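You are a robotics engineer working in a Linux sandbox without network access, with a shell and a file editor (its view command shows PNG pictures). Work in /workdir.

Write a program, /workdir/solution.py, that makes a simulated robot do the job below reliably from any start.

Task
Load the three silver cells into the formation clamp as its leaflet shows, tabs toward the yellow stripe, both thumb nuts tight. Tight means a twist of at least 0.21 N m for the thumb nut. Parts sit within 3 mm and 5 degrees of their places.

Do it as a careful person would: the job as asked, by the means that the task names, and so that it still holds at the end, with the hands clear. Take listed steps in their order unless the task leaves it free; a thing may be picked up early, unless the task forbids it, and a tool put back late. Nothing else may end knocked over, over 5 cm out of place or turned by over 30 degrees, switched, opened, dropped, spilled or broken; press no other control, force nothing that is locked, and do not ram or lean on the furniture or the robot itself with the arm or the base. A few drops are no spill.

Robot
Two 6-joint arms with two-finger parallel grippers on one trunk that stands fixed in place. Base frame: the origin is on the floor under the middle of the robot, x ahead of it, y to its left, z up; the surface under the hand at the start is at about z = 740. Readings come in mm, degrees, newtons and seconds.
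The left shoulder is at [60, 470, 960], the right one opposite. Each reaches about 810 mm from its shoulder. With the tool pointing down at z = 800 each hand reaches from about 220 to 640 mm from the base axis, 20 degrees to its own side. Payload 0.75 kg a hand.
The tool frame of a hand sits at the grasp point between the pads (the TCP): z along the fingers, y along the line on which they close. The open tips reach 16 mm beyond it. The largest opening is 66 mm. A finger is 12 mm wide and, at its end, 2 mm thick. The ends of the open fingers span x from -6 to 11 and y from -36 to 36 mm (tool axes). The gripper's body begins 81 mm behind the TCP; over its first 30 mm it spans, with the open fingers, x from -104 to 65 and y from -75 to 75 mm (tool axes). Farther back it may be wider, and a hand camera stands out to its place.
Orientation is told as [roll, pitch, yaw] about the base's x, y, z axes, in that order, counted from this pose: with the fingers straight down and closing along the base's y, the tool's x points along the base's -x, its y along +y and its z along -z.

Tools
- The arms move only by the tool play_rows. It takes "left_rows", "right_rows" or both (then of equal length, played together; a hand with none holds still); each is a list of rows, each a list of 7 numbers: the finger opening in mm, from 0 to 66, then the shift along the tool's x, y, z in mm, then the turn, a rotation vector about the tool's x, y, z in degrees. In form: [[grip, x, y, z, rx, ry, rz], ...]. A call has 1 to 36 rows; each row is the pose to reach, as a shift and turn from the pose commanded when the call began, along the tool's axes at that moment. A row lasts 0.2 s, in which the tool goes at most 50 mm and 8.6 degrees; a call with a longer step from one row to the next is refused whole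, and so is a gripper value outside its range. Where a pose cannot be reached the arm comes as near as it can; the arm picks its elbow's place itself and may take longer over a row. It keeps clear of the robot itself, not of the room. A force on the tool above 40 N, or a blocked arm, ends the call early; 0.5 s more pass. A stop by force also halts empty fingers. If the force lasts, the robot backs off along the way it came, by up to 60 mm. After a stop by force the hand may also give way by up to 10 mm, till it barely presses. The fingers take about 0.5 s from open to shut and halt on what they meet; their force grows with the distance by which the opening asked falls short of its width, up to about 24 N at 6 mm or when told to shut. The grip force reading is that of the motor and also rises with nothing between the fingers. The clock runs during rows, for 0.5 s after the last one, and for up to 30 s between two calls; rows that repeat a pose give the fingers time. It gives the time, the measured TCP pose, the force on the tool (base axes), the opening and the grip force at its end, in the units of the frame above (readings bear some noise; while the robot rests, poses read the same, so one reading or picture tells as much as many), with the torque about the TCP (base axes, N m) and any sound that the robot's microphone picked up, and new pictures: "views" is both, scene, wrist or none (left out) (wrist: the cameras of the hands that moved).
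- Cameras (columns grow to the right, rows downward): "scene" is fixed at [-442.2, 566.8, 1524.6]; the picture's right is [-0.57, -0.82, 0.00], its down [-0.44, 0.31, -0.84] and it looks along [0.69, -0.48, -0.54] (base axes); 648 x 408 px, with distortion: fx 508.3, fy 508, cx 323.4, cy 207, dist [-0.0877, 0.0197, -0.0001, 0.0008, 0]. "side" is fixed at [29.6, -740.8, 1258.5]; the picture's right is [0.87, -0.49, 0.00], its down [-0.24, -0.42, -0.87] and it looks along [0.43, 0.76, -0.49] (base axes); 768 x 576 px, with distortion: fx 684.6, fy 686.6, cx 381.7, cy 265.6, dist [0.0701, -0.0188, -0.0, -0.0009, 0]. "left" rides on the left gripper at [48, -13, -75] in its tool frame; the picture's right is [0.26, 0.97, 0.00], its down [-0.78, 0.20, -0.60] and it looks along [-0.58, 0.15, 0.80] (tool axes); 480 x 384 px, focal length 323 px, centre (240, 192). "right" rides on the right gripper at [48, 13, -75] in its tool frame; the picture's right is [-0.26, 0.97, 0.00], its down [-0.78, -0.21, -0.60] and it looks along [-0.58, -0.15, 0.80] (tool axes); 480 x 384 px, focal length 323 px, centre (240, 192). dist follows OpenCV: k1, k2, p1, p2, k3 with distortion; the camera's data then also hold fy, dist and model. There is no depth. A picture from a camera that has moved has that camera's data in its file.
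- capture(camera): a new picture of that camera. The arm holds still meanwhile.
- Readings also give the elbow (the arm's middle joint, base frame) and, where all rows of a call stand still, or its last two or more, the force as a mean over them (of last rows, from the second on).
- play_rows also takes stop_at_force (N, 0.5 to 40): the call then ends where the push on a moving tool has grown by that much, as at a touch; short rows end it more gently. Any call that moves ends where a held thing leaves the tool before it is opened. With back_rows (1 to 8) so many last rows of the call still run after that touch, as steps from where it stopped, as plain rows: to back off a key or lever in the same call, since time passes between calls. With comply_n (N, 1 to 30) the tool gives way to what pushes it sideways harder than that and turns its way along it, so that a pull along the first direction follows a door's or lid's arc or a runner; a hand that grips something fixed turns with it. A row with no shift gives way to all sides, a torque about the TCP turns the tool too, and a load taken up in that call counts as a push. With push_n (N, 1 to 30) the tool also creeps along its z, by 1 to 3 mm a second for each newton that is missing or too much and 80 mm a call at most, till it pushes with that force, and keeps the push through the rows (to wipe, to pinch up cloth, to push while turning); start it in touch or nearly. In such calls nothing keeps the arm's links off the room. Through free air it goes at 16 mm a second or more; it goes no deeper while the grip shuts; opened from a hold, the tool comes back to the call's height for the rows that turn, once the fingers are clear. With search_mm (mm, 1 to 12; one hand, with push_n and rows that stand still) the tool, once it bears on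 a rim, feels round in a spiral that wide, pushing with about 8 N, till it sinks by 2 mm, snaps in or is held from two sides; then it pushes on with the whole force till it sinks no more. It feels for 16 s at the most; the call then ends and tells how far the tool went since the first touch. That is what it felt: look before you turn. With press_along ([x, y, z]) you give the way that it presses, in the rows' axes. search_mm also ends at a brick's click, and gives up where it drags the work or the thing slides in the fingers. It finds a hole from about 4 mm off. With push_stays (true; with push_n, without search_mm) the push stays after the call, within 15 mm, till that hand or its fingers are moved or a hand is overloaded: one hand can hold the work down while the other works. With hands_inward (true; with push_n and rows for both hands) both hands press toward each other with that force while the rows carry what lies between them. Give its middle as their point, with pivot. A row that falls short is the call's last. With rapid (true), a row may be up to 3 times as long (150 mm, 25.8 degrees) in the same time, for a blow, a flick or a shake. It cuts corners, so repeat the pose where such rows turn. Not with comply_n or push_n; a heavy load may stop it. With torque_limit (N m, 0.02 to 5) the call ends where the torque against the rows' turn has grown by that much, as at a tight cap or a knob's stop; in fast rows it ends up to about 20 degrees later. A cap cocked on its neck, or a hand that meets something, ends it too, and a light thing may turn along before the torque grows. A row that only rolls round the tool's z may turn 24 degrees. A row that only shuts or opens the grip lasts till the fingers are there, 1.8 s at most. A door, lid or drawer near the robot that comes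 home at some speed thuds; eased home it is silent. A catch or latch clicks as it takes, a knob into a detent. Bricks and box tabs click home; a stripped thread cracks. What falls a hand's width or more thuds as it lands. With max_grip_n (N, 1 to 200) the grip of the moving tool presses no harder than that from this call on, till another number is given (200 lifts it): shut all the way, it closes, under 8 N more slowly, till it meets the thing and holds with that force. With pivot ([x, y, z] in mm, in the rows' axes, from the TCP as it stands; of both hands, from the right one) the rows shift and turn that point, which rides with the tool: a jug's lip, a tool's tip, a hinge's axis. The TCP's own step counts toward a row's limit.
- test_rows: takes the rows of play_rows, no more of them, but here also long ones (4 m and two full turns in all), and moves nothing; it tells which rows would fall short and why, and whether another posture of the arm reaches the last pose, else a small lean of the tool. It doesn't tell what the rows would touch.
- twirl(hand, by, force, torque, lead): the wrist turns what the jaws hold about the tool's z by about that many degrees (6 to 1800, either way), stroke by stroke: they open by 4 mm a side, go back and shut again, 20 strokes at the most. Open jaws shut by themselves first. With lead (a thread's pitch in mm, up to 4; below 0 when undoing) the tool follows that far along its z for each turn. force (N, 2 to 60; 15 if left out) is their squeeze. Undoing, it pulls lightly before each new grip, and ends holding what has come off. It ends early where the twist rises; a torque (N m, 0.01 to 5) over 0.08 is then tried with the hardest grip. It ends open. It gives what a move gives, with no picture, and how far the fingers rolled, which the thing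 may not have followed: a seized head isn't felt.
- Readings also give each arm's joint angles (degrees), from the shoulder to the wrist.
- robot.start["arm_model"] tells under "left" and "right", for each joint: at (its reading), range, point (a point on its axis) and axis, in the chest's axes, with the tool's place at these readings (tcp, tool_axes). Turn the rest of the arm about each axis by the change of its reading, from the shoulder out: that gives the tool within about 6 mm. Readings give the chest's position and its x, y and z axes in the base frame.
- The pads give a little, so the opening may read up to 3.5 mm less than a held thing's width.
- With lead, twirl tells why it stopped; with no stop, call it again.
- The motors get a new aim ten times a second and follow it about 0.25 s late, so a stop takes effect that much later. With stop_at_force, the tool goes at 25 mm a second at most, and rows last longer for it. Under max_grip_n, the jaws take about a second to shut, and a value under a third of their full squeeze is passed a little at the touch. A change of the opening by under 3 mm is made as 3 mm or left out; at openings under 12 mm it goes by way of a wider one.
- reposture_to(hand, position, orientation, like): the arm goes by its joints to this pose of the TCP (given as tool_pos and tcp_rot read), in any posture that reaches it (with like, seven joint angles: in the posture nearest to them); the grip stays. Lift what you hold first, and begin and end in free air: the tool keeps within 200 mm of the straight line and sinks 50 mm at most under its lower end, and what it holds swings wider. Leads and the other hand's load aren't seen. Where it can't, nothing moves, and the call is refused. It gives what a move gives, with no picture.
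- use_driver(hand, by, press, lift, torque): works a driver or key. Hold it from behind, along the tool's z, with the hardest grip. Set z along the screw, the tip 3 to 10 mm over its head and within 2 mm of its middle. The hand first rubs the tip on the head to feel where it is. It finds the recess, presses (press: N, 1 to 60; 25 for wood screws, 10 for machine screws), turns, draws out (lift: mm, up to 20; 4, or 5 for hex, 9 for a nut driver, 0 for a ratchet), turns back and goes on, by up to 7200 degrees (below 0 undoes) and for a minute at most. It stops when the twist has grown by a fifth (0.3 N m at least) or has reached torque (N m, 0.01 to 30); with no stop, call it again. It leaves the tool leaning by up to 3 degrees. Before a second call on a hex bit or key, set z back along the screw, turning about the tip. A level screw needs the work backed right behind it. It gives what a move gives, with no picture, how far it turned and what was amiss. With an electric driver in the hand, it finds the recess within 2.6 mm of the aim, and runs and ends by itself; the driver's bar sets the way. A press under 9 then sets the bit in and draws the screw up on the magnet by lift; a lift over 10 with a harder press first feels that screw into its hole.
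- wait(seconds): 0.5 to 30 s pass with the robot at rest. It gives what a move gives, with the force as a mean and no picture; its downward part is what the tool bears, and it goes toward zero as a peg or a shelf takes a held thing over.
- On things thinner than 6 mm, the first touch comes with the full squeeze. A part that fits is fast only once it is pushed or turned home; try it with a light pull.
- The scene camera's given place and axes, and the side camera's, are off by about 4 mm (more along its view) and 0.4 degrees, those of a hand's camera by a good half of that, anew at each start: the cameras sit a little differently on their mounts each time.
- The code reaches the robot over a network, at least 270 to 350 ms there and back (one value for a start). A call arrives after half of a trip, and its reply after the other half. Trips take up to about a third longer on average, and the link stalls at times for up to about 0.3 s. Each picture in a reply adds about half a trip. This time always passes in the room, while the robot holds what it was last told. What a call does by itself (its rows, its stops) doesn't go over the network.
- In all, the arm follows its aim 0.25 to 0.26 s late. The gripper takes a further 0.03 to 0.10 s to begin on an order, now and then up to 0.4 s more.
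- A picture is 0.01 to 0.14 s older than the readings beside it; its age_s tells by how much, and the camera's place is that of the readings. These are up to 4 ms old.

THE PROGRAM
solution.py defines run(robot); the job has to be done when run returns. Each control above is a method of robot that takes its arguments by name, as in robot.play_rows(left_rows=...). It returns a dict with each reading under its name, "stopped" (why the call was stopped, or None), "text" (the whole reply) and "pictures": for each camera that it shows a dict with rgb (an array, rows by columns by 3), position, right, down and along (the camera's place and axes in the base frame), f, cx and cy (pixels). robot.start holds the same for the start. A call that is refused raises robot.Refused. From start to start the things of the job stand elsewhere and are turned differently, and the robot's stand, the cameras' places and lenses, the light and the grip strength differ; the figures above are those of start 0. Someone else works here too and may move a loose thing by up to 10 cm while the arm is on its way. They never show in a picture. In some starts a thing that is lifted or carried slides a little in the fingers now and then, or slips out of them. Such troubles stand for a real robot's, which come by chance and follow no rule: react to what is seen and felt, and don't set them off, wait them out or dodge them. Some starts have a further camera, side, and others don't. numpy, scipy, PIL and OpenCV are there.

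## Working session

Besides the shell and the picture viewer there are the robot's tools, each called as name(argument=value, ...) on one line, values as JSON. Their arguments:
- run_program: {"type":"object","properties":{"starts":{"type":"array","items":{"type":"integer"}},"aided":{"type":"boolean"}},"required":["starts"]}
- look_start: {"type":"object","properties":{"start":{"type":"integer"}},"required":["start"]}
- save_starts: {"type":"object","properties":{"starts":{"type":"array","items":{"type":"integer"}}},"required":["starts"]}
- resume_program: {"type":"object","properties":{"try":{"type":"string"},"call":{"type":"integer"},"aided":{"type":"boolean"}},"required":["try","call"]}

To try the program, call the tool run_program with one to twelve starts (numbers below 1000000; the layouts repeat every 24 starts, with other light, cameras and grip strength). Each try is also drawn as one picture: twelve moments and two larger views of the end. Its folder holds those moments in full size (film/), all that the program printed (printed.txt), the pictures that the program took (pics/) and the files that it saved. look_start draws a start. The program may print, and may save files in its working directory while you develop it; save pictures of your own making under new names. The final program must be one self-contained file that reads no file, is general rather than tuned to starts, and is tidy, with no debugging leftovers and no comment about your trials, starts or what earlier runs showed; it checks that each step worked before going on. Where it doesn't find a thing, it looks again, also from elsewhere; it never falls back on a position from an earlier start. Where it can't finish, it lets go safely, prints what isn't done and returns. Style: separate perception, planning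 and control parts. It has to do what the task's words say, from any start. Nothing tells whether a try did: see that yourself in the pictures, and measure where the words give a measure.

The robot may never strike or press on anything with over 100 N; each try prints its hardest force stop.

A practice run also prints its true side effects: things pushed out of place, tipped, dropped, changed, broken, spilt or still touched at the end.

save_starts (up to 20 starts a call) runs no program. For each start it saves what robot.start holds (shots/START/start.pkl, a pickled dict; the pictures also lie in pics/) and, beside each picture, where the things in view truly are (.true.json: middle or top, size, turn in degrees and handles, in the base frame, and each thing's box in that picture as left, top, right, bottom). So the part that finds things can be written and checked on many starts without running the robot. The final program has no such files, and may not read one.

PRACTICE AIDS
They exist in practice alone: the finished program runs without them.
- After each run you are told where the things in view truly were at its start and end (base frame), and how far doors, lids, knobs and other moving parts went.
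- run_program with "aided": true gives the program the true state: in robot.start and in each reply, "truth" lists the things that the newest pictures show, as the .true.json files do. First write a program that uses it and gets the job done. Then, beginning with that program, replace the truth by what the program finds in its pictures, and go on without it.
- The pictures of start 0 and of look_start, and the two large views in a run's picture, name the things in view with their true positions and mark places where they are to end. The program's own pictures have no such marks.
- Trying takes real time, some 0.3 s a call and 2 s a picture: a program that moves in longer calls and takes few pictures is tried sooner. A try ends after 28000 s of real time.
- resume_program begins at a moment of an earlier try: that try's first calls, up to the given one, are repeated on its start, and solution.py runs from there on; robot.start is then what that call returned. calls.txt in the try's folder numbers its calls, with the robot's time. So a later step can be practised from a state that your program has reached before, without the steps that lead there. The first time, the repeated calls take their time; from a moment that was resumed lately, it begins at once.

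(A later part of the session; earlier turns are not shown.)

View /workdir/pics/m.png

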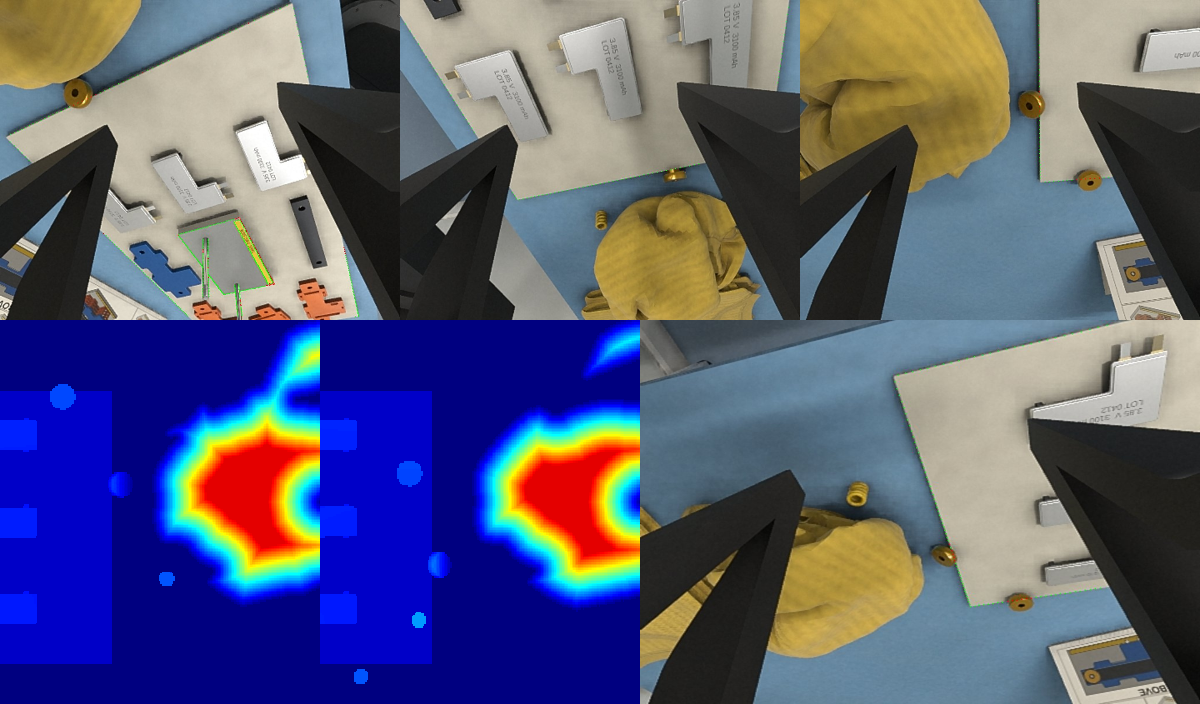

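```bash
cd /workdir && F='s/ t[0-9]+\]/]/; s/ \([0-9]+ calls\)//; s/, / /g; s/grip\(0 0 [0-9.]+\)//'; echo 35; grep -E "===|SETBACK|discover [0-9.]+s [a-z]" runs/031_start35/log.txt | sed -E "$F" | cut -c1-150 | sed -n 6,26p; echo 29;  grep -E "===|SETBACK|discover [0-9.]+s [a-z]" runs/031_start29/log.txt | sed -E "$F" | cut -c1-150 | tail -18 | head -14
```

```text
35
[122/46] plan === cell right grip(0 -12.0 2) lean 16 skew 0 cost 2.8 final True (-12.6 -175.9 6.5 y0.2 t0.4) -> (-0.6 -0.1 35.0 y0.1 t0.0)
[146/54] plan === carrier left grip(-37 30 4.5) lean 20 skew 0 cost 5.4 final True (13.9 241.8 -0.0 y-1.6 t0.4) -> (-0.5 -0.1 39.0 y0.0 t0.0)
[159/57] !!! SETBACK something slipped out of the left hand
[166/60] discover 0.5s carrier(46.9 143.3 1.1 y22.2 t0.8) 180/333
[166/60] plan === carrier left grip(0 -12.0 4.5) lean 32 skew 0 cost 10.6 final True (46.9 143.3 1.1 y22.2 t0.8) -> (-0.4 0.1 39.0 y0.0 t0.0)
[176/62] !!! SETBACK the fingers closed to 41 mm on the carrier
[180/63] plan === carrier left grip(0 -12.0 4.5) lean 8 skew 0 cost 11.0 final False (46.7 143.9 3.3 y23.3 t0.2) -> (-137.0 167.0 0.0 y90.0 t0.0)
[201/68] plan === carrier right grip(-37 30 4.5) lean 20 skew 0 cost 5.5 final True (-136.1 166.4 1.3 y89.8 t0.3) -> (-1.5 -0.5 39.0 y-0.1 t0.0)
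[211/70] !!! SETBACK the fingers closed to 0 mm on the carrier
[214/71] plan === carrier right grip(-37 30 4.5) lean 28 skew 0 cost 7.3 final True (-135.4 165.6 2.7 y89.9 t0.4) -> (-1.5 -0.5 39.0 y-0.1 t0.0)
[222/73] !!! SETBACK the fingers closed to 0 mm on the carrier
[226/74] plan === carrier left grip(-37 30 4.5) lean 28 skew 0 cost 7.3 final True (-135.4 166.0 3.6 y89.9 t0.4) -> (-1.5 -0.5 39.0 y-0.1 t0.0)
[237/76] !!! SETBACK the fingers closed to 0 mm on the carrier
[240/77] plan === carrier left grip(-37 30 4.5) lean 12 skew 0 cost 7.9 final True (-135.1 166.8 3.3 y89.7 t0.5) -> (-1.5 -0.5 39.0 y-0.1 t0.0)
[248/79] !!! SETBACK the fingers closed to 0 mm on the carrier
[251/80] plan === carrier left grip(0 -12.0 4.5) lean 0 skew 0 cost 7.6 final False (-135.2 166.9 2.7 y89.8 t0.1) -> (-151.0 153.0 0.0 y-45.0 t0.0)
[272/85] plan === carrier right grip(0 -12.0 4.5) lean 20 skew 0 cost 3.6 final True (-151.3 152.8 1.1 y-45.0 t0.5) -> (0.2 -0.4 39.0 y-0.0 t0.0)
[339/111] !!! SETBACK the carrier is not down on the stack
[342/112] plan === carrier right grip(0 -12.0 4.5) lean 12 skew 0 cost 3.7 final True (-0.1 -0.1 37.9 y0.5 t6.6) -> (-0.2 -0.1 39.0 y-0.2 t0.0)
[378/128] !!! SETBACK the carrier is not down on the stack
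[381/129] plan === carrier right grip(0 -12.0 4.5) lean 28 skew 0 cost 5.9 final True (-0.1 0.3 43.0 y0.0 t1.4) -> (-0.1 0.3 39.0 y0.1 t0.0)
29
[199/71] plan === cell right grip(0 -12.0 2) lean 16 skew 0 cost 3.0 final True (-120.9 -175.4 6.4 y-0.0 t0.4) -> (-0.7 -0.4 47.0 y-0.0 t0.0)
[230/81] discover 0.5s plate(112.1 0.2 0.3 y0.0 t0.4) 320/339
[301/114] plan === plate right grip(0 -12.0 4.5) lean 36 skew 16 cost 20.8 final True (111.7 0.0 -0.1 y-0.1 t0.5) -> (-1.0 0.1 51.5 y-0.0 t0.0)
[337/126] plan === spring right  lean 32 skew 0 cost 6.5 final True (-177.8 -298.8 -0.9 y92.0 t0.1) -> (-0.5 69.6 59.5 y119.9 t0.0)
[340/127] !!! SETBACK the spring is not where it was
[343/128] discover 0.3s spring(-90.2 -278.1 8.5 y116.6 t90.0) 22/22
[343/128] plan === spring right  lean 0 skew 0 cost 6.6 final False (99.9 -350.4 -8.3 y21.2 t0.2) -> (-130.0 20.0 0.0 y0.0 t0.0)
[361/133] plan === spring left  lean 16 skew 0 cost 1.6 final True (-128.4 18.8 0.0 y-30.4 t0.3) -> (-0.6 69.6 59.5 y59.9 t0.0)
[394/144] !!! SETBACK the spring is not down on the stack
[397/145] plan === spring left  lean 24 skew 0 cost 3.5 final True (0.2 69.9 64.2 y30.0 t0.4) -> (-0.5 69.9 59.5 y89.9 t0.0)
[398/145] !!! SETBACK a move was refused: row 4 steps farther than a row can; nothing moved
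[401/146] plan === spring left  lean 16 skew 0 cost 4.7 final True (0.2 70.0 64.4 y-135.0 t0.2) -> (-0.4 69.9 59.5 y-135.1 t0.0)
[413/150] plan === spring right  lean 48 skew 12 cost 18.5 final False (-67.9 -266.9 8.5 y-78.4 t90.0) -> (-165.0 -120.0 0.0 y90.0 t0.0)
[428/153] !!! SETBACK the right arm was stopped: out of reach
```

```bash
cd /workdir && ls && wc -l src/*.py dev/*.py && cat build.sh
```

```text
bak
build.sh
dev
dump.py
pics
runs
shots
solution.py
src
start0
   106 src/a_geometry.py
   306 src/b_models.py
   277 src/c_vision.py
   130 src/c_xsearch.py
    81 src/d_calibration.py
   140 src/e_scene.py
    72 src/f_kinematics.py
   322 src/g_planner.py
   259 src/h_arm.py
   114 src/i_worker.py
   413 src/j_skills.py
    20 dev/body.py
     8 dev/ck.py
   115 dev/devlog.py
     7 dev/edit.py
    20 dev/exp1.py
     5 dev/exp10.py
    19 dev/exp11.py
    24 dev/exp12.py
    21 dev/exp13.py
     4 dev/exp14.py
    24 dev/exp15.py
    18 dev/exp16.py
    10 dev/exp17.py
    21 dev/exp18.py
    18 dev/exp2.py
    31 dev/exp3.py
    35 dev/exp4.py
    18 dev/exp5.py
     3 dev/exp6.py
     3 dev/exp7.py
    22 dev/exp8.py
    22 dev/exp9.py
    28 dev/geo.py
    25 dev/kin0.py
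    31 dev/lib0.py
    15 dev/mk_nutset.py
    24 dev/mont.py
     6 dev/ov.py
    28 dev/replay.py
    29 dev/shadow.py
    10 dev/shapes0.py
    43 dev/t1.py
    31 dev/t10.py
    16 dev/t2.py
    11 dev/t3.py
    13 dev/t4.py
    32 dev/t5.py
    28 dev/t6.py
    50 dev/t7.py
    29 dev/t7b.py
    14 dev/t8.py
    11 dev/t9.py
    24 dev/t_base.py
    29 dev/t_k.py
    14 dev/t_kit.py
    13 dev/t_kit2.py
    14 dev/t_lead.py
    15 dev/t_nut.py
    32 dev/t_nut2.py
    20 dev/t_nut3.py
    16 dev/t_nut4.py
     6 dev/t_paint.py
    33 dev/t_plan.py
    12 dev/t_plate.py
    32 dev/t_survey.py
     4 dev/t_view.py
    13 dev/trk0.py
    14 dev/u1.py
    11 dev/u2.py
  3464 total
#!/bin/bash
# usage: build.sh [dev files...]
cd /workdir; cat src/*.py "$@" > solution.py; python3 -c "
import ast;ast.parse(open('/workdir/solution.py').read())"
```

```bash
cd /workdir && cat src/a_geometry.py src/b_models.py
```

```text
from dataclasses import dataclass
from itertools import product

import cv2
import numpy as np
from scipy.spatial.transform import Rotation

# ======================================================================
# Geometry (millimetres; poses are 4 x 4 matrices)
# ======================================================================

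X_AXIS, Y_AXIS, UP = np.eye(3)
FINGERS_DOWN = np.diag([-1.0, 1.0, -1.0])


def pose(position=(0, 0, 0), axes=np.eye(3)):
    out = np.zeros(np.broadcast_shapes(np.shape(position)[:-1], np.shape(axes)[:-2]) + (4, 4))
    out[..., :3, :3], out[..., :3, 3], out[..., 3, 3] = axes, position, 1
    return out


def inverse(frame):
    return np.linalg.inv(frame)


def apply(frame, points):
    return np.asarray(points, float) @ frame[:3, :3].T + frame[:3, 3]


def unit(vector):
    vector = np.asarray(vector, float)
    return vector / (np.linalg.norm(vector, axis=-1, keepdims=True) + 1e-12)


def rotation(vector):
    """Rotation matrices of rotation vectors in radians."""
    matrices = Rotation.from_rotvec(np.array(vector, float).reshape(-1, 3)).as_matrix()
    return matrices.reshape(np.shape(vector)[:-1] + (3, 3))


def rotation_vector(matrix):
    return Rotation.from_matrix(matrix).as_rotvec()


def turn(axis, degrees):
    return rotation(unit(axis) * np.radians(degrees)[..., None])


def orthonormal(matrix):
    left, _, right = np.linalg.svd(matrix)
    return left @ right


def swing(source, target):
    """Smallest rotation that takes one direction to another."""
    axis = np.cross(source, target)
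    return rotation(unit(axis) * np.arctan2(np.linalg.norm(axis), np.dot(source, target)))


def angle_between(first, second):
    return np.degrees(np.arccos(np.clip(np.dot(unit(first), unit(second)), -1, 1)))


def flat_pose(x, y, z, yaw=0.0):
    return pose((x, y, z), turn(UP, yaw))


def yaw_of(frame):
    return np.degrees(np.arctan2(frame[1, 0] - frame[0, 1], frame[0, 0] + frame[1, 1]))


def tilt_of(frame):
    return angle_between(frame[:3, 2], UP)


def raised(frame, height):
    return pose((0, 0, height)) @ frame


def nudged(frame, step):
    """The frame shifted by step[:3] and turned about its origin by step[3:], in outer axes."""
    return pose(frame[:3, 3] + step[:3], rotation(step[3:]) @ frame[:3, :3])


def difference(frame, reference):
    """The step for which nudged(reference, step) is the frame."""
    return np.r_[frame[:3, 3] - reference[:3, 3],
                 rotation_vector(frame[:3, :3] @ reference[:3, :3].T)]


def gap(frame, reference):
    """Distance in mm and angle in degrees between two frames."""
    step = difference(frame, reference)
    return np.linalg.norm(step[:3]), np.degrees(np.linalg.norm(step[3:]))


def shortened(vector, length):
    return vector * min(1.0, length / (np.linalg.norm(vector) + 1e-9))


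def information(shift, degrees):
    """Inverse covariance of a pose from its spreads along and about the three axes."""
    spread = np.r_[np.broadcast_to(shift, 3), np.radians(np.broadcast_to(degrees, 3))]
    return np.diag(1 / spread ** 2)


# ======================================================================
# Shapes of the kit. A part's frame is the one it has in the clamp: x away
# from the stripe, y along the posts' line, the origin under its middle.
# ======================================================================


def rectangle(x0, x1, y0, y1):
    return np.array([(x0, y0), (x1, y0), (x1, y1), (x0, y1)], float)


def circle(x, y, radius, corners=32):
    angles = np.arange(corners) * 2 * np.pi / corners
    return np.c_[x + radius * np.cos(angles), y + radius * np.sin(angles)]


def rounded(corners, radius):
    """A right-angled outline with its corners rounded."""
    corners, out = np.array(corners, float), []
    for before, here, after in zip(np.roll(corners, 1, 0), corners, np.roll(corners, -1, 0)):
        back, ahead = unit(before - here), unit(after - here)
        out += [here + radius * (back * (1 - np.sin(a)) + ahead * (1 - np.cos(a)))
                for a in np.linspace(0, np.pi / 2, 4)]
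    return np.array(out)


def along_outline(outline, spacing):
    """Evenly spaced points of a closed outline, with the normals to their right."""
    steps = np.roll(outline, -1, 0) - outline
    ends = np.cumsum(np.linalg.norm(steps, axis=1))
    count = max(12, int(ends[-1] / spacing))
    marks = (np.arange(count) + 0.5) * ends[-1] / count
    side = np.searchsorted(ends, marks)
    heading = unit(steps[side])
    points = np.roll(outline, -1, 0)[side] - heading * (ends[side] - marks)[:, None]
    return points, np.c_[heading[:, 1], -heading[:, 0]]


class Prism:
    """An anticlockwise outline, with holes, between two heights.

    edges says what the camera can follow: "silhouette", "top" (the upper rim alone),
    "flanks" (the two sides of a cylinder), "round" (silhouette and flanks) or "none".
    """

    def __init__(self, outline, low, high, paint=None, edges="silhouette", holes=(), spacing=2.5):
        self.outline, self.holes = np.array(outline, float), list(holes)
        self.low, self.high, self.paint, self.edges = low, high, paint, edges
        rings = [along_outline(self.outline, spacing)]
        rings += [along_outline(hole[::-1], 1.5) for hole in self.holes]
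        self.rim, self.normals = (np.vstack(column) for column in zip(*rings))
        self.corner = self.outline.min(0) - 2
        size = np.ptp(self.outline, axis=0) + 4
        self.grain = max(0.25, size.max() / 700)
        self.plan = np.zeros((size / self.grain).astype(int)[::-1] + 1, np.uint8)
        for ring, value in [(self.outline, 1)] + [(hole, 0) for hole in self.holes]:
            cells = np.round((ring - self.corner) / self.grain * 16).astype(np.int32)
            cv2.fillPoly(self.plan, [cells], value, shift=4)
        self.depth = (cv2.distanceTransform(self.plan, cv2.DIST_L2, 5)
                      - cv2.distanceTransform(1 - self.plan, cv2.DIST_L2, 5)) * self.grain

    def depth_at(self, points):
        """How far inside the outline the points lie in plan; below zero outside it."""
        cells = (points[..., :2] - self.corner) / self.grain
        inside = np.clip(cells, 0, np.array(self.plan.shape[::-1]) - 1)
        index = np.round(inside).astype(int)
        return (self.depth[index[..., 1], index[..., 0]]
                - np.linalg.norm(cells - inside, axis=-1) * self.grain)

    def distance(self, points):
        """Distance of points from the solid; below zero inside it."""
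        beside = -self.depth_at(points)
        beyond = np.maximum(self.low - points[..., 2], points[..., 2] - self.high)
        return (np.hypot(np.maximum(beside, 0), np.maximum(beyond, 0))
                + np.minimum(np.maximum(beside, beyond), 0))

    def hides(self, eye, points, margin):
        """Which points the solid, widened by the margin, hides from the eye."""
        rays = points - eye
        rays[np.abs(rays) < 1e-6] = 1e-6
        lower = np.r_[self.outline.min(0) - max(margin, 0), self.low + 0.2]
        upper = np.r_[self.outline.max(0) + max(margin, 0), self.high - 0.2]
        first, second = (lower - eye) / rays, (upper - eye) / rays
        enter = np.maximum(np.minimum(first, second).max(1), 0)
        leave = np.minimum(np.maximum(first, second).min(1), 1)
        hit = enter < leave
        if hit.any():
            stations = enter[hit, None] + (leave - enter)[hit, None] * np.linspace(0, 1, 7)
            hit[hit] = (self.depth_at(eye + stations[..., None] * rays[hit, None]) > -margin).any(1)
        return hit

    def visible_edges(self, eye):
        """Points, tangents and outward directions of the edges that show from the eye."""
        pieces = [np.zeros((3, 0, 3))]
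        if self.edges in ("silhouette", "top", "round"):
            near, far = self.high, self.low
            if eye[2] < (self.low + self.high) / 2:
                near, far = far, near
            facing = ((eye[:2] - self.rim) * self.normals).sum(1) > 0
            facing &= self.edges != "top"
            outward = np.c_[self.normals, np.zeros(len(self.rim))]
            pieces.append([np.c_[self.rim, np.where(facing, far, near)],
                           np.cross(UP, outward), outward])
        if self.edges in ("flanks", "round"):
            middle = self.outline.mean(0)
            radius = np.linalg.norm(self.outline[0] - middle)
            toward = eye[:2] - middle
            spread = np.arccos(min(1.0, radius / (np.linalg.norm(toward) + 1e-9)))
            heights = np.arange(self.low + 1, self.high - 0.5, 2.0)
            for side in (-spread, spread) if spread > 0.6 else ():
                angle = np.arctan2(toward[1], toward[0]) + side
                outward = np.tile([np.cos(angle), np.sin(angle), 0], (len(heights), 1))
                pieces.append([np.c_[middle + radius * outward[:, :2], heights],
                               np.tile(UP, (len(heights), 1)), outward])
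        return np.concatenate(pieces, axis=1)


# The kit's frame lies on top of the kit board, between the posts of the clamp as laid out.
BOARD_HEIGHT = 748.0
TABLE_LEVEL = -8.0
BASE_TOP = 15.0
STUB_FOOT = 90.0
POST_TOP = 104.0
THREAD_START = 99.0
PITCH = 1.25
POSTS_Y = (-70.0, 70.0)
WAIST_Y = -12.0

BOARD = Prism(rectangle(-190, 150, -320, 320), TABLE_LEVEL, 0, "board", spacing=6)
BASE = Prism(rectangle(-62, 34, -95, 95), 0, BASE_TOP, "steel", "top")
STRIPE = Prism(rectangle(-61, -52, -90, 90), BASE_TOP, BASE_TOP + 0.01, "stripe", "top")
POSTS = [Prism(circle(0, y, radius), low, high, None, "flanks")
         for y in POSTS_Y for radius, low, high in ((3.5, BASE_TOP, STUB_FOOT), (4, STUB_FOOT, POST_TOP - 1))]
RESTS = [Prism(rectangle(x - 20, x + 20, y - 3, y + 3), 0, 8, None, "none")
         for x in (-120, -12, 96) for y in (-213, -137)]

BORES = [circle(0, y, 4.5) for y in POSTS_Y]
TRAY_OUTLINE = rounded([
    (-16, -86), (16, -86), (16, -57), (26, -57), (26, -27), (16.5, -27), (16.5, 3), (26, 3),
    (26, 57), (16, 57), (16, 86), (-16, 86), (-16, 57), (-50, 57), (-50, 3), (-16.5, 3),
    (-16.5, -27), (-26, -27), (-26, -57), (-16, -57)], 3)
FENCES = [(-13, 13, -53, -50), (-37, 13, 50, 53), (-22, -19, -47, -31), (19, 22, -47, -31),
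          (19, 22, 25, 46), (-39, -26, 7, 10), (-47, -44, 28, 35)]
CELL_OUTLINE = rounded([(-18, -49), (18, -49), (18, 49), (-43, 49), (-43, 11), (-18, 11)], 1.5)

SHAPES = {
    "board": [BOARD] + RESTS,
    "base": [BASE, STRIPE] + POSTS,
    "carrier": [Prism(TRAY_OUTLINE, 0, 8, "orange", holes=BORES)]
    + [Prism(rectangle(*fence), 8, 11, None, "none") for fence in FENCES],
    "cell": [Prism(CELL_OUTLINE, 1.8, 2.8, "steel", spacing=2)]
    + [Prism(rectangle(-56, -43, y - 3.5, y + 3.5), 1.7, 2.3, None, "none") for y in (20, 41.5)],
    "plate": [Prism(TRAY_OUTLINE, 0, 8, "blue", "top", holes=BORES)],
    "spring": [Prism(circle(0, 0, 8.6), 1, 24, "yellow", "round", spacing=1.2)],
    "bar": [Prism(rectangle(-12, 12, -86, 86), 0, 8, "black", holes=BORES)],
    "nut": [Prism(circle(0, 0, 15), 5, 14, "yellow", "round", spacing=1.2),
            Prism(circle(0, 0, 8), 0, 5, "yellow", "round", spacing=1.5)],
}
# A nut's knurl mirrors its surroundings, so close fits go by its matt top instead.
FACES = {"nut": Prism(circle(0, 0, 14.4, 64), 13, 14, None, "top", holes=[circle(0, 0, 4.4)], spacing=1.2)}


@dataclass(frozen=True)
class Grip:
    """Where a part can be pinched: across that width, along x at yaw 90 and along y at yaw 0."""
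    point: tuple
    width: float
    yaw: float = 90
    cost: float = 0
    final: bool = True


@dataclass(frozen=True)
class Kind:
    """How many there are of a part, and how it is held: depth is from grip point to finger tips."""
    count: int
    height: float
    span: float
    grips: tuple
    depth: float = 3.5
    squeeze: float = 200
    round: bool = False

    @property
    def middle(self):
        return self.height / 2 * UP


TRAY_GRIPS = (Grip((0, WAIST_Y, 4.5), 33), Grip((-37, 30, 4.5), 54, 0, cost=1.5),
              Grip((0, -72, 4.5), 32, cost=10, final=False), Grip((0, 72, 4.5), 32, cost=10, final=False))
KINDS = {
    "carrier": Kind(3, 8, 70, TRAY_GRIPS),
    "cell": Kind(3, 4, 45, (Grip((0, WAIST_Y, 2), 36), Grip((-31, 30, 2), 38, 0, 3, False)), squeeze=12),
    "plate": Kind(1, 8, 70, TRAY_GRIPS),
    "spring": Kind(2, 25, 0, (Grip((0, 0, 14), 17.5),), depth=5, round=True),
    "bar": Kind(1, 8, 70, (Grip((0, 0, 4.5), 24), Grip((0, -20, 4.5), 24, cost=2), Grip((0, 20, 4.5), 24, cost=2))),
    "nut": Kind(2, 14, 0, (Grip((0, 0, 9.5), 30),), depth=5, round=True),
}


def surface_points(solids, spacing):
    """Points spread over the solids' faces."""
    out = []
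    for solid in solids:
        low, high = solid.outline.min(0), solid.outline.max(0)
        grid = np.mgrid[low[0]:high[0]:spacing, low[1]:high[1]:spacing].reshape(2, -1).T
        grid = grid[solid.depth_at(grid) > 0.5]
        rim = along_outline(solid.outline, spacing)[0]
        out += [np.insert(grid, 2, z, 1) for z in (solid.low, solid.high)]
        for z in np.linspace(solid.low, solid.high, 2 + int((solid.high - solid.low) / spacing)):
            out.append(np.insert(rim, 2, z, 1))
    return np.vstack(out)


def thinned(points, count):
    return points[::max(1, len(points) // count)]


SKINS = {kind: surface_points(solids, 1.3) for kind, solids in SHAPES.items()}


@dataclass(eq=False)
class Thing:
    """A rigid thing, where it is believed to be, and how firmly (None: for certain)."""
    kind: str
    pose: np.ndarray
    firmness: np.ndarray = None
    placed: bool = False
    wound: float = 0.0
    expected: int = 0
    matched: int = 0

    @property
    def solids(self):
        return SHAPES[self.kind]

    @property
    def agreement(self):
        return self.matched / max(self.expected, 1)


# The hand, in tool axes. Across a finger, y is counted outward from its pad.
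FULL_OPENING = 66.0
PINCH = np.array([3.5, 0.0, 16.1])
FINGER_SECTIONS = np.array([  # z, x from, x to, y from, y to
    (-81, -20.0, 20.0, 4.0, 29.0), (-58, -27.4, 27.0, 7.1, 29.0), (-46, -23.2, 27.0, 6.0, 25.0),
    (-36, -19.7, 18.3, 5.0, 25.5), (-20, -14.1, 15.6, 3.4, 18.3), (16.1, -1.4, 8.4, 0.0, 2.3)])
FINGER_EDGES = np.array([[(-19.4, 4.9, -35), (-1.4, 0, 16.1)], [(-1.4, 0, 16.1), (8.4, 0, 16.1)],
                         [(8.4, 2.3, 16.1), (11.6, 9.3, 0)]])
HAND_BOXES = np.array([  # lower and upper corners
    [(-22, -75, -110), (22, 75, -80)], [(20, -25, -97), (65, 25, -72)],
    [(-104, -24, -140), (-54, 24, -92)], [(-60, -24, -140), (0, 24, -110)],
    [(-30, -35, -230), (30, 35, -105)]], float)


def finger_corners(opening, side):
    """The four corners of each section of one finger."""
    return np.array([[(x, side * (opening / 2 + y), z) for x in (x0, x1) for y in (y0, y1)]
                     for z, x0, x1, y0, y1 in FINGER_SECTIONS])


class Relief:
    """The height of the work area, cell by cell."""
    GRAIN = 2.0
    CORNER = np.array([-360.0, -700.0])
    SIZE = np.array([400, 700])

    def __init__(self, things, ground=TABLE_LEVEL):
        self.heights = np.zeros(self.SIZE, np.float32) + ground
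        for thing in things:
            points = apply(thing.pose, SKINS[thing.kind])
            np.maximum.at(self.heights, self.cells(points), points[:, 2])
        self.spread = {0: self.heights}

    @classmethod
    def grid(cls, height):
        """The middles of all cells, at one height."""
        cells = np.indices(cls.SIZE).transpose(1, 2, 0)
        return np.insert(cls.CORNER + (cells + 0.5) * cls.GRAIN, 2, height, 2)

    def cells(self, points):
        cells = np.clip(((points[..., :2] - self.CORNER) / self.GRAIN).astype(int), 0, self.SIZE - 1)
        return cells[..., 0], cells[..., 1]

    def under(self, points, radius=0):
        """The greatest height within that radius of each point."""
        if radius not in self.spread:
            width = 2 * round(radius / self.GRAIN) + 1
            disc = cv2.getStructuringElement(cv2.MORPH_ELLIPSE, (width, width))
            self.spread[radius] = cv2.dilate(self.heights, disc)
        return self.spread[radius][self.cells(points)]

    def laid(self, kind, frame):
        """The pose in which a part, let down from that pose without turning, bears on something."""
        points = apply(frame, SKINS[kind])
        return raised(frame, np.percentile(self.under(points) - points[:, 2], 97))

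    def settled(self, kind, frame):
        """The pose in which a part, let down from that pose and free to tip, lies lowest."""
        middle = apply(frame, KINDS[kind].middle)
        tips = rotation(np.radians(np.mgrid[-48:49:4, -48:49:4, 0:1].reshape(3, -1).T))
        points = (apply(frame, thinned(SKINS[kind], 1500)) - middle) @ tips.transpose(0, 2, 1)
        heights = (self.under(points + middle) - points[..., 2]).max(1)
        best = heights.argmin()
        return pose((*middle[:2], heights[best]), tips[best]) @ pose(-middle) @ frame
```

```bash
cd /workdir && cat src/c_vision.py src/c_xsearch.py
```

```text
# ======================================================================
# Perception: pictures, edges and pose fits
# ======================================================================

EDGE_TRUST = {None: 0.5, "steel": 0.5}
MODEL_ERROR = 0.3


def ramp(values, zero, one):
    return np.clip((values - zero) / (one - zero), 0, 1)


def widened(mask, radius):
    disc = cv2.getStructuringElement(cv2.MORPH_ELLIPSE, (2 * radius + 1,) * 2)
    return cv2.dilate(mask.astype(np.uint8), disc) > 0


def sample(image, places):
    places = places.astype(np.float32)
    return cv2.remap(image.astype(np.float32, copy=False), places[..., 0], places[..., 1],
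                     cv2.INTER_LINEAR, borderMode=cv2.BORDER_REPLICATE)


class View:
    """One picture of a hand camera, with its colours told relative to the kit board's."""

    def __init__(self, picture, camera, board_colour, covered):
        self.rgb = picture["rgb"].astype(np.float32)
        self.focal = picture["f"]
        self.centre = np.array([picture["cx"], picture["cy"]]) - 0.5
        self.camera, self.covered = camera, covered
        logs = np.log(cv2.GaussianBlur(self.rgb, (0, 0), 0.7) + 6) - np.log(board_colour + 6)
        self.red, self.blue = logs[..., 0] - logs[..., 1], logs[..., 2] - logs[..., 1]
        self.light = logs.max(2)
        self.paints = {}

    def paint(self, name):
        """For each pixel, how well it agrees with a paint: 0 or less for no, 1 or more for yes."""
        if name not in self.paints:
            self.paints[name] = self.match_paint(name).astype(np.float32)
        return self.paints[name]

    def match_paint(self, name):
        red, blue, light = self.red, self.blue, self.light
        lit = ramp(light, -2.0, -1.5)
        if name == "orange":
            return ramp(red, 0.08, 0.36) * ramp(blue + 1.6 * red, -0.25, 0.0)
        if name == "blue":
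            return ramp(blue - red, 0.85, 1.15) * lit
        if name == "yellow":
            return ramp(blue, -0.15, -0.6) * ramp(blue + 1.6 * red, 0.0, -0.25)
        if name == "stripe":
            return ramp(blue, -0.08, -0.33) * ramp(blue + 1.6 * red, 0.05, -0.15)
        if name == "black":
            return np.clip(0.3 - light, 0, 2.5) / 0.9 * ramp(np.hypot(red, blue), 0.5, 0.3) - 0.7
        warmth = cv2.GaussianBlur(red - blue, (0, 0), 0.8)
        if name == "steel":
            return np.clip(0.05 - warmth, 0, 0.2) / 0.09 * ramp(warmth, -0.45, -0.3) * lit - 0.85
        return ramp(warmth, -0.55, -0.15) * ramp(warmth, 0.5, 0.25) * lit

    def project(self, points):
        local = apply(inverse(self.camera), points)
        return local[..., :2] / np.maximum(local[..., 2:], 1.0) * self.focal + self.centre

    def rays(self, pixels):
        slopes = (pixels - self.centre) / self.focal
        return np.concatenate([slopes, np.ones_like(slopes[..., :1])], -1) @ self.camera[:3, :3].T

    def on_plane(self, pixels, height):
        rays, eye = self.rays(pixels), self.camera[:3, 3]
        return eye + rays * (height - eye[2]) / np.minimum(rays[..., 2:], -0.05)

    def shows(self, pixels, border=3):
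        """Which pixels lie in the picture and clear of the fingers."""
        size = np.array(self.covered.shape[::-1])
        index = np.clip(np.round(pixels), 0, size - 1).astype(int)
        inside = ((pixels >= border) & (pixels <= size - 1 - border)).all(-1)
        return inside & ~self.covered[index[..., 1], index[..., 0]]

    def silhouette(self, things):
        """The pixels that the things take up, the kit board aside."""
        mask = np.zeros(self.covered.shape, np.uint8)
        for thing in things:
            for solid in thing.solids:
                if solid is BOARD:
                    continue
                low, high = (self.project(apply(thing.pose, np.insert(solid.outline, 2, z, 1)))
                             for z in (solid.low, solid.high))
                low, high = (np.clip(16 * ring, -1e5, 1e5).astype(np.int32) for ring in (low, high))
                sides = np.stack([low, high, np.roll(high, 1, 0), np.roll(low, 1, 0)], 1)
                for polygon in [low, high, *sides]:
                    cv2.fillPoly(mask, [polygon], 1, shift=4)
        return mask > 0


def hidden(points, eye, things, owner=None):
    """Which points the things hide from the eye; the owner is the thing they lie on."""
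    out = np.zeros(len(points), bool)
    for thing in things:
        into = inverse(thing.pose)
        local, local_eye = apply(into, points), apply(into, eye)
        for solid in thing.solids:
            out |= solid.hides(local_eye, local, -0.7 if thing is owner else 0.7)
    return out


def edge_offsets(view, pixels, normals, paint, reach):
    """Where, along each normal, the paint ends (px); NaN where it doesn't within reach."""
    steps = np.arange(-reach - 4, reach + 4.1, 0.5)
    across = np.c_[-normals[:, 1], normals[:, 0]]
    lines = pixels[:, None] + steps[:, None] * normals[:, None]
    strips = [lines + side * across[:, None] for side in (-1, 0, 1)]
    colours = np.mean([sample(view.rgb, strip) for strip in strips], 0)
    change = np.zeros(lines.shape[:2])
    change[:, 1:-1] = np.linalg.norm(colours[:, 2:] - colours[:, :-2], axis=2)
    if paint:
        match = np.mean([sample(view.paint(paint), strip) for strip in strips], 0)
        total = np.cumsum(match, 1)
        drop = (total[:, 7:-9] - total[:, 2:-14] - total[:, 13:-3] + total[:, 8:-8]) / 5
    else:
        drop = change[:, 8:-8] / 30
    clear = view.shows(lines, 0)
    clear = clear[:, 8:-8] & clear[:, 3:-13] & clear[:, 13:-3]
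    merit = np.minimum(drop, 1) * clear * np.exp(-0.5 * (steps[8:-8] / reach) ** 2)
    best, rows = merit.argmax(1), np.arange(len(pixels))
    found = (drop[rows, best] > 0.35) & clear[rows, best]
    near = np.arange(-3, 4)
    window = change[rows[:, None], best[:, None] + 8 + near]
    peak = best + 8 + near[(window * np.exp(-0.5 * (near / 3.0) ** 2)).argmax(1)]
    around = change[rows[:, None], peak[:, None] + np.arange(-2, 3)]
    weights = np.maximum(around - 0.5 * around.max(1, keepdims=True), 1e-6)
    offsets = steps[peak] + 0.5 * (weights @ np.arange(-2, 3)) / weights.sum(1)
    return np.where(found, offsets, np.nan)


def match_edges(view, thing, scenery, reach):
    """The thing's visible edge points, their normals in the picture and where each was found."""
    eye, rows = view.camera[:3, 3], []
    own_eye = apply(inverse(thing.pose), eye)
    close_fit = thing.kind in FACES and reach <= 5 and unit(own_eye)[2] > 0.35
    for solid in [FACES[thing.kind]] if close_fit else thing.solids:
        if solid.edges == "none":
            continue
        local, tangents, outward = solid.visible_edges(own_eye)
        points = apply(thing.pose, local)
        pixels = view.project(points)
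        keep = view.shows(pixels) & (apply(inverse(view.camera), points)[:, 2] > 20)
        if keep.any():
            keep[keep] = ~hidden(points[keep], eye, scenery, thing)
        alike = [other for other in scenery if other is not thing and other.solids[0].paint == solid.paint]
        if keep.any() and solid.paint in ("orange", "yellow"):
            keep[keep] = ~hidden(eye + 4 * (points[keep] - eye), eye, alike)
        if not keep.any():
            continue
        local, pixels = local[keep], pixels[keep]
        heading = view.project(apply(thing.pose, local + tangents[keep])) - pixels
        normals = unit(np.c_[heading[:, 1], -heading[:, 0]])
        away = view.project(apply(thing.pose, local + outward[keep])) - pixels
        normals *= np.sign((normals * away).sum(1))[:, None]
        offsets = edge_offsets(view, pixels, normals, solid.paint, reach)
        weight = np.clip(np.linalg.norm(heading, axis=1), 0.2, 1.0) * EDGE_TRUST.get(solid.paint, 1)
        targets = (normals * pixels).sum(1) + offsets
        thing.expected += len(local)
        rows.append(np.c_[local, normals, targets, weight][np.isfinite(offsets)])
    return np.vstack(rows) if rows else np.zeros((0, 7))


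def edge_equations(view, thing, matches):
    """Misfits in px, and their slopes against a nudge of the thing and of the camera."""
    points, normals = apply(thing.pose, matches[:, :3]), matches[:, 3:5]
    local = apply(inverse(view.camera), points)
    slopes = local[:, :2] / local[:, 2:]
    misfit = (normals * (slopes * view.focal + view.centre)).sum(1) - matches[:, 5]
    pull = np.c_[normals, -(normals * slopes).sum(1)] * view.focal / local[:, 2:]
    pull = pull @ view.camera[:3, :3].T
    by_thing = np.c_[pull, np.cross(points - thing.pose[:3, 3], pull)]
    by_camera = -np.c_[pull, np.cross(points - view.camera[:3, 3], pull)]
    return misfit, by_thing, by_camera


def fit_poses(views, things, scenery, camera_firmness=None, reaches=(8, 4, 2.5)):
    """Moves the things, as far as their firmness allows, onto the edges in the views.

    With a camera_firmness, the camera of the only view moves too. Returns the covariance of
    the camera's pose followed by those of the things.
    """
    def frames():
        return [views[0].camera] + [thing.pose for thing in things]

    priors = frames()
    firmness = [camera_firmness] + [thing.firmness for thing in things]
    for reach in reaches:
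        for thing in things:
            thing.expected = 0
        matches = [(view, n, match_edges(view, thing, scenery, reach))
                   for view in views for n, thing in enumerate(things, 1)]
        for tolerance in (reach, 0.6 * reach, 0.4 * reach):
            normal, gradient = np.zeros((6 * len(priors),) * 2), np.zeros(6 * len(priors))
            for n, (frame, firm) in enumerate(zip(frames(), firmness)):
                block = slice(6 * n, 6 * n + 6)
                normal[block, block] = information(1e-4, 1e-4) if firm is None else firm
                gradient[block] = normal[block, block] @ difference(frame, priors[n])
            for thing in things:
                thing.matched = 0
            for view, n, match in matches:
                misfit, by_thing, by_camera = edge_equations(view, things[n - 1], match)
                blur = np.hypot(1, MODEL_ERROR * np.linalg.norm(by_thing[:, :3], axis=1))
                weight = match[:, 6] / (blur * (1 + (misfit / (tolerance * blur)) ** 2)) ** 2
                slopes, index = np.c_[by_camera, by_thing], np.r_[0:6, 6 * n:6 * n + 6]
                normal[np.ix_(index, index)] += slopes.T @ (slopes * weight[:, None])
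                gradient[index] += slopes.T @ (misfit * weight)
                things[n - 1].matched += int((np.abs(misfit) < 1.25 * blur).sum())
            step = -np.linalg.solve(normal, gradient).reshape(-1, 6)
            if camera_firmness is not None:
                views[0].camera = nudged(views[0].camera, step[0])
            for thing, move in zip(things, step[1:]):
                if thing.firmness is not None:
                    thing.pose = nudged(thing.pose, move)
    covariance = np.linalg.inv(normal)
    return [covariance[n:n + 6, n:n + 6] for n in range(0, len(normal), 6)]


def board_colour(picture):
    """The kit board's colour in a picture that shows much of it."""
    rgb = cv2.blur(picture["rgb"], (5, 5)).reshape(-1, 3).astype(float)
    logs = np.log(rgb + 6)
    tint = np.c_[logs[:, 0] - logs[:, 1], logs[:, 2] - logs[:, 1]]
    chosen = (np.abs(tint - (0.05, -0.1)).max(1) < 0.2) & (rgb[:, 1] > 70)
    for radius in (0.08, 0.05, 0.03, 0.03):
        if not chosen.any():
            return None
        middle = np.median(tint[chosen], 0)
        chosen = (np.linalg.norm(tint - middle, axis=1) < radius) & (rgb[:, 1] > 70)
    return np.median(rgb[chosen], 0) if chosen.mean() > 0.02 else None


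def finger_cover(picture, mount, opening, margin=4):
    """The pixels that the fingers take up."""
    cover = np.zeros(picture["rgb"].shape[:2], np.uint8)
    for side in (-1, 1):
        local = apply(inverse(mount), finger_corners(opening, side)[1:])
        pixels = local[..., :2] / np.maximum(local[..., 2:], 2) * picture["f"]
        pixels += (picture["cx"], picture["cy"])
        for pair in zip(pixels, pixels[1:]):
            cv2.fillConvexPoly(cover, cv2.convexHull(np.vstack(pair).astype(np.int32)), 1)
    return widened(cover, margin)


def mount_from_fingers(shots, mount, colour):
    """The camera's place on the hand, from the fingers' outlines in (picture, opening) pairs."""
    views = [View(picture, mount, colour, np.zeros(picture["rgb"].shape[:2], bool))
             for picture, _ in shots]
    shift = np.zeros(3)
    for reach in (20, 14, 8, 4, 2.5):
        slopes, misfits = [], []
        for view, (_, opening), side in ((v, s, side) for v, s in zip(views, shots) for side in (-1, 1)):
            view.camera = pose(shift) @ mount
            inside = view.project(np.array([0, side * (opening / 2 + 4), -5]))
            for start, end in (FINGER_EDGES + (0, opening / 2, 0)) * (1, side, 1):
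                points = start + np.linspace(0.12, 0.88, 14)[:, None] * (end - start)
                pixels = view.project(points)
                normal = unit((pixels[-1] - pixels[0])[::-1] * (1, -1))
                normals = np.tile(normal * np.sign(normal @ (pixels[0] - inside)), (14, 1))
                offsets = edge_offsets(view, pixels, normals, "black", reach)
                rows = np.c_[points, normals, (normals * pixels).sum(1) + offsets]
                misfit, _, by_camera = edge_equations(view, Thing("", np.eye(4)),
                                                      rows[np.isfinite(offsets)])
                slopes.append(by_camera[:, :3])
                misfits.append(misfit)
        slopes, misfits, step = np.vstack(slopes), np.hstack(misfits), np.zeros(3)
        for tolerance in (reach, 0.5 * reach, 0.3 * reach):
            weighted = slopes.T / (1 + ((misfits + slopes @ step) / tolerance) ** 2) ** 2
            step = -np.linalg.solve(weighted @ slopes + np.eye(3), weighted @ misfits + shift)
        shift += step
    return pose(shift) @ mount


# ======================================================================
# Perception: finding things whose place is not known
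# ======================================================================

FLAT = information((12, 12, 0.3), (0.3, 0.3, 20))
ROUGH = information((12, 12, 4), (0.3, 0.3, 20))
ASKEW = information((12, 12, 1.5), (6, 6, 20))
SEARCH_GRID = Relief.grid(0)[50:290, 110:590]


def plan_evidence(views, paint, grid, known):
    """Seen from above, for or against a paint at each grid point: from -1 to 1, 0 if unseen."""
    total, weights = 0, 1e-12
    for view in views:
        pixels = view.project(grid)
        weight = view.shows(pixels) * (sample(view.silhouette(known), pixels) < 0.5)
        weight = weight / np.sum((grid - view.camera[:3, 3]) ** 2, -1)
        total = total + weight * (2 * np.clip(sample(view.paint(paint), pixels), 0, 1) - 1)
        weights = weights + weight
    return (total / weights).astype(np.float32)


def stencil(solid, yaw, grain):
    """A filter that answers 1 to a solid's outline filled with its paint and ringed by others."""
    reach = int((np.linalg.norm(solid.outline, axis=1).max() + 10) / grain)
    offsets = (np.indices((2 * reach + 1,) * 2).transpose(1, 2, 0) - reach) * grain
    depth = solid.depth_at(offsets @ turn(UP, yaw)[:2, :2])
    inside, ring = depth > 0, (depth < -2) & (depth > -10)
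    return ((inside / inside.sum() - ring / ring.sum()) / 2).astype(np.float32)


def best_outline(views, solids, grid, known, yaws=range(0, 360, 5)):
    """The score and flat pose of the best match of some solids' outlines on a grid."""
    grain = grid[1, 0, 0] - grid[0, 0, 0]
    evidence = [plan_evidence(views, solid.paint, grid + solid.high * UP, known) for solid in solids]
    best = (-np.inf, None)
    for yaw in yaws:
        score = np.mean([cv2.filter2D(plan, -1, stencil(solid, yaw, grain), borderType=cv2.BORDER_CONSTANT)
                         for plan, solid in zip(evidence, solids)], 0)
        if score.max() > best[0]:
            best = score.max(), flat_pose(*grid[np.unravel_index(score.argmax(), score.shape)], yaw)
    return best


def overlap(views, thing, known):
    """How well a part's silhouettes and the patches of its paint there cover each other."""
    common = either = 0
    for view in views:
        shape = view.silhouette([thing])
        clear = widened(shape, 4) & ~view.covered & ~view.silhouette(known)
        painted = widened(view.paint(thing.solids[0].paint) > 0.5, 2)
        painted = ~widened(~painted, 2)
        common += (shape & painted & clear).sum()
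        either += ((shape | painted) & clear).sum()
    return common / (either + 30)


def best_fit(views, guesses, known, relief):
    """Of (kind, level pose) guesses, the part that fits the views best, with its score."""
    fitted = []
    for kind, frame in guesses:
        thing = Thing(kind, relief.laid(kind, frame), ROUGH)
        fit_poses(views, [thing], known + [thing], reaches=(12, 6))
        level = thing.pose
        options = [(relief.laid(kind, level), FLAT)]
        tipped = relief.settled(kind, level)
        if gap(tipped, level)[1] > 3:
            options.append((tipped, ASKEW))
        for start, firmness in options:
            thing = Thing(kind, start, firmness)
            thing.firmness = np.linalg.inv(fit_poses(views, [thing], known + [thing], reaches=(6, 4, 2.5))[1])
            fitted.append(((overlap(views, thing, known) + thing.agreement) / 2, thing))
    return max(fitted, key=lambda pair: pair[0])


def find_flat_part(views, kind, known, relief):
    """A carrier, cell, plate or bar that is not among the known things, or None."""
    score, frame = best_outline(views, SHAPES[kind][:1], SEARCH_GRID, known)
    if score < 0.3:
        return None
    score, thing = best_fit(views, [(kind, frame)], known, relief)
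    return thing if score > 0.5 else None


def yellow_spots(views, known):
    """Where yellow patches of the size of a spring or nut lie, the most often seen first."""
    spots = []
    for view in views:
        mask = (view.paint("yellow") > 0.5) & ~view.covered & ~widened(view.silhouette(known), 2)
        _, _, stats, middles = cv2.connectedComponentsWithStats(widened(mask, 1).astype(np.uint8))
        points = view.on_plane(middles, 5)
        areas = stats[:, 4] * np.sum((points - view.camera[:3, 3]) ** 2, 1) / view.focal ** 2
        spots += list(points[(areas > 180) & (areas < 1400) & (BOARD.depth_at(points) > -110)
                             & (points[:, 0] < 205)])
    spots, middles = np.reshape(spots, (-1, 3)), []
    while len(spots):
        near = np.linalg.norm(spots[:, None] - spots, axis=2) < 18
        group = near[near.sum(1).argmax()]
        middles.append(spots[group].mean(0))
        spots = spots[~group]
    return middles


def find_round_part(views, spot, kinds, known, relief):
    """The spring or nut, standing or not, that lies at a spot, with its score."""
    attitudes = {"spring": [(0, 0)] + [(yaw, 90) for yaw in range(0, 180, 45)], "nut": [(0, 0), (0, 180)]}
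    guesses = [(kind, flat_pose(*spot, yaw) @ pose(axes=turn(X_AXIS, tilt)) @ pose(-KINDS[kind].middle))
               for kind in kinds for yaw, tilt in attitudes[kind]]
    return best_fit([view for view in views if view.shows(view.project(spot))], guesses, known, relief)


def foreign_heights(views, known):
    """Heights to allow for where no view shows the bare table or something known."""
    grid = Relief.grid(TABLE_LEVEL)
    depth = BOARD.depth_at(grid)
    bare = (depth > -6) | (grid[..., 0] < BOARD.outline[:, 0].min())
    for view in views:
        pixels = view.project(grid)
        seen = view.shows(pixels)
        tint = np.stack([sample(view.red, pixels), sample(view.blue, pixels)], -1)
        rim = seen & (depth < -6) & (depth > -30)
        if rim.sum() > 500:
            bare |= seen & (np.linalg.norm(tint - np.median(tint[rim], 0), axis=-1) < 0.2)
        bare |= seen & (sample(widened(view.silhouette(known), 3), pixels) > 0.5)
    foreign = widened(~widened(bare, 3), 3).astype(np.uint8)
    inward = cv2.distanceTransform(foreign, cv2.DIST_L2, 5) * Relief.GRAIN
    behind = grid[..., 0] > BOARD.outline[:, 0].max() + 50
    return TABLE_LEVEL + np.minimum(1.5 * inward, np.where(behind, 270, 100))
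```

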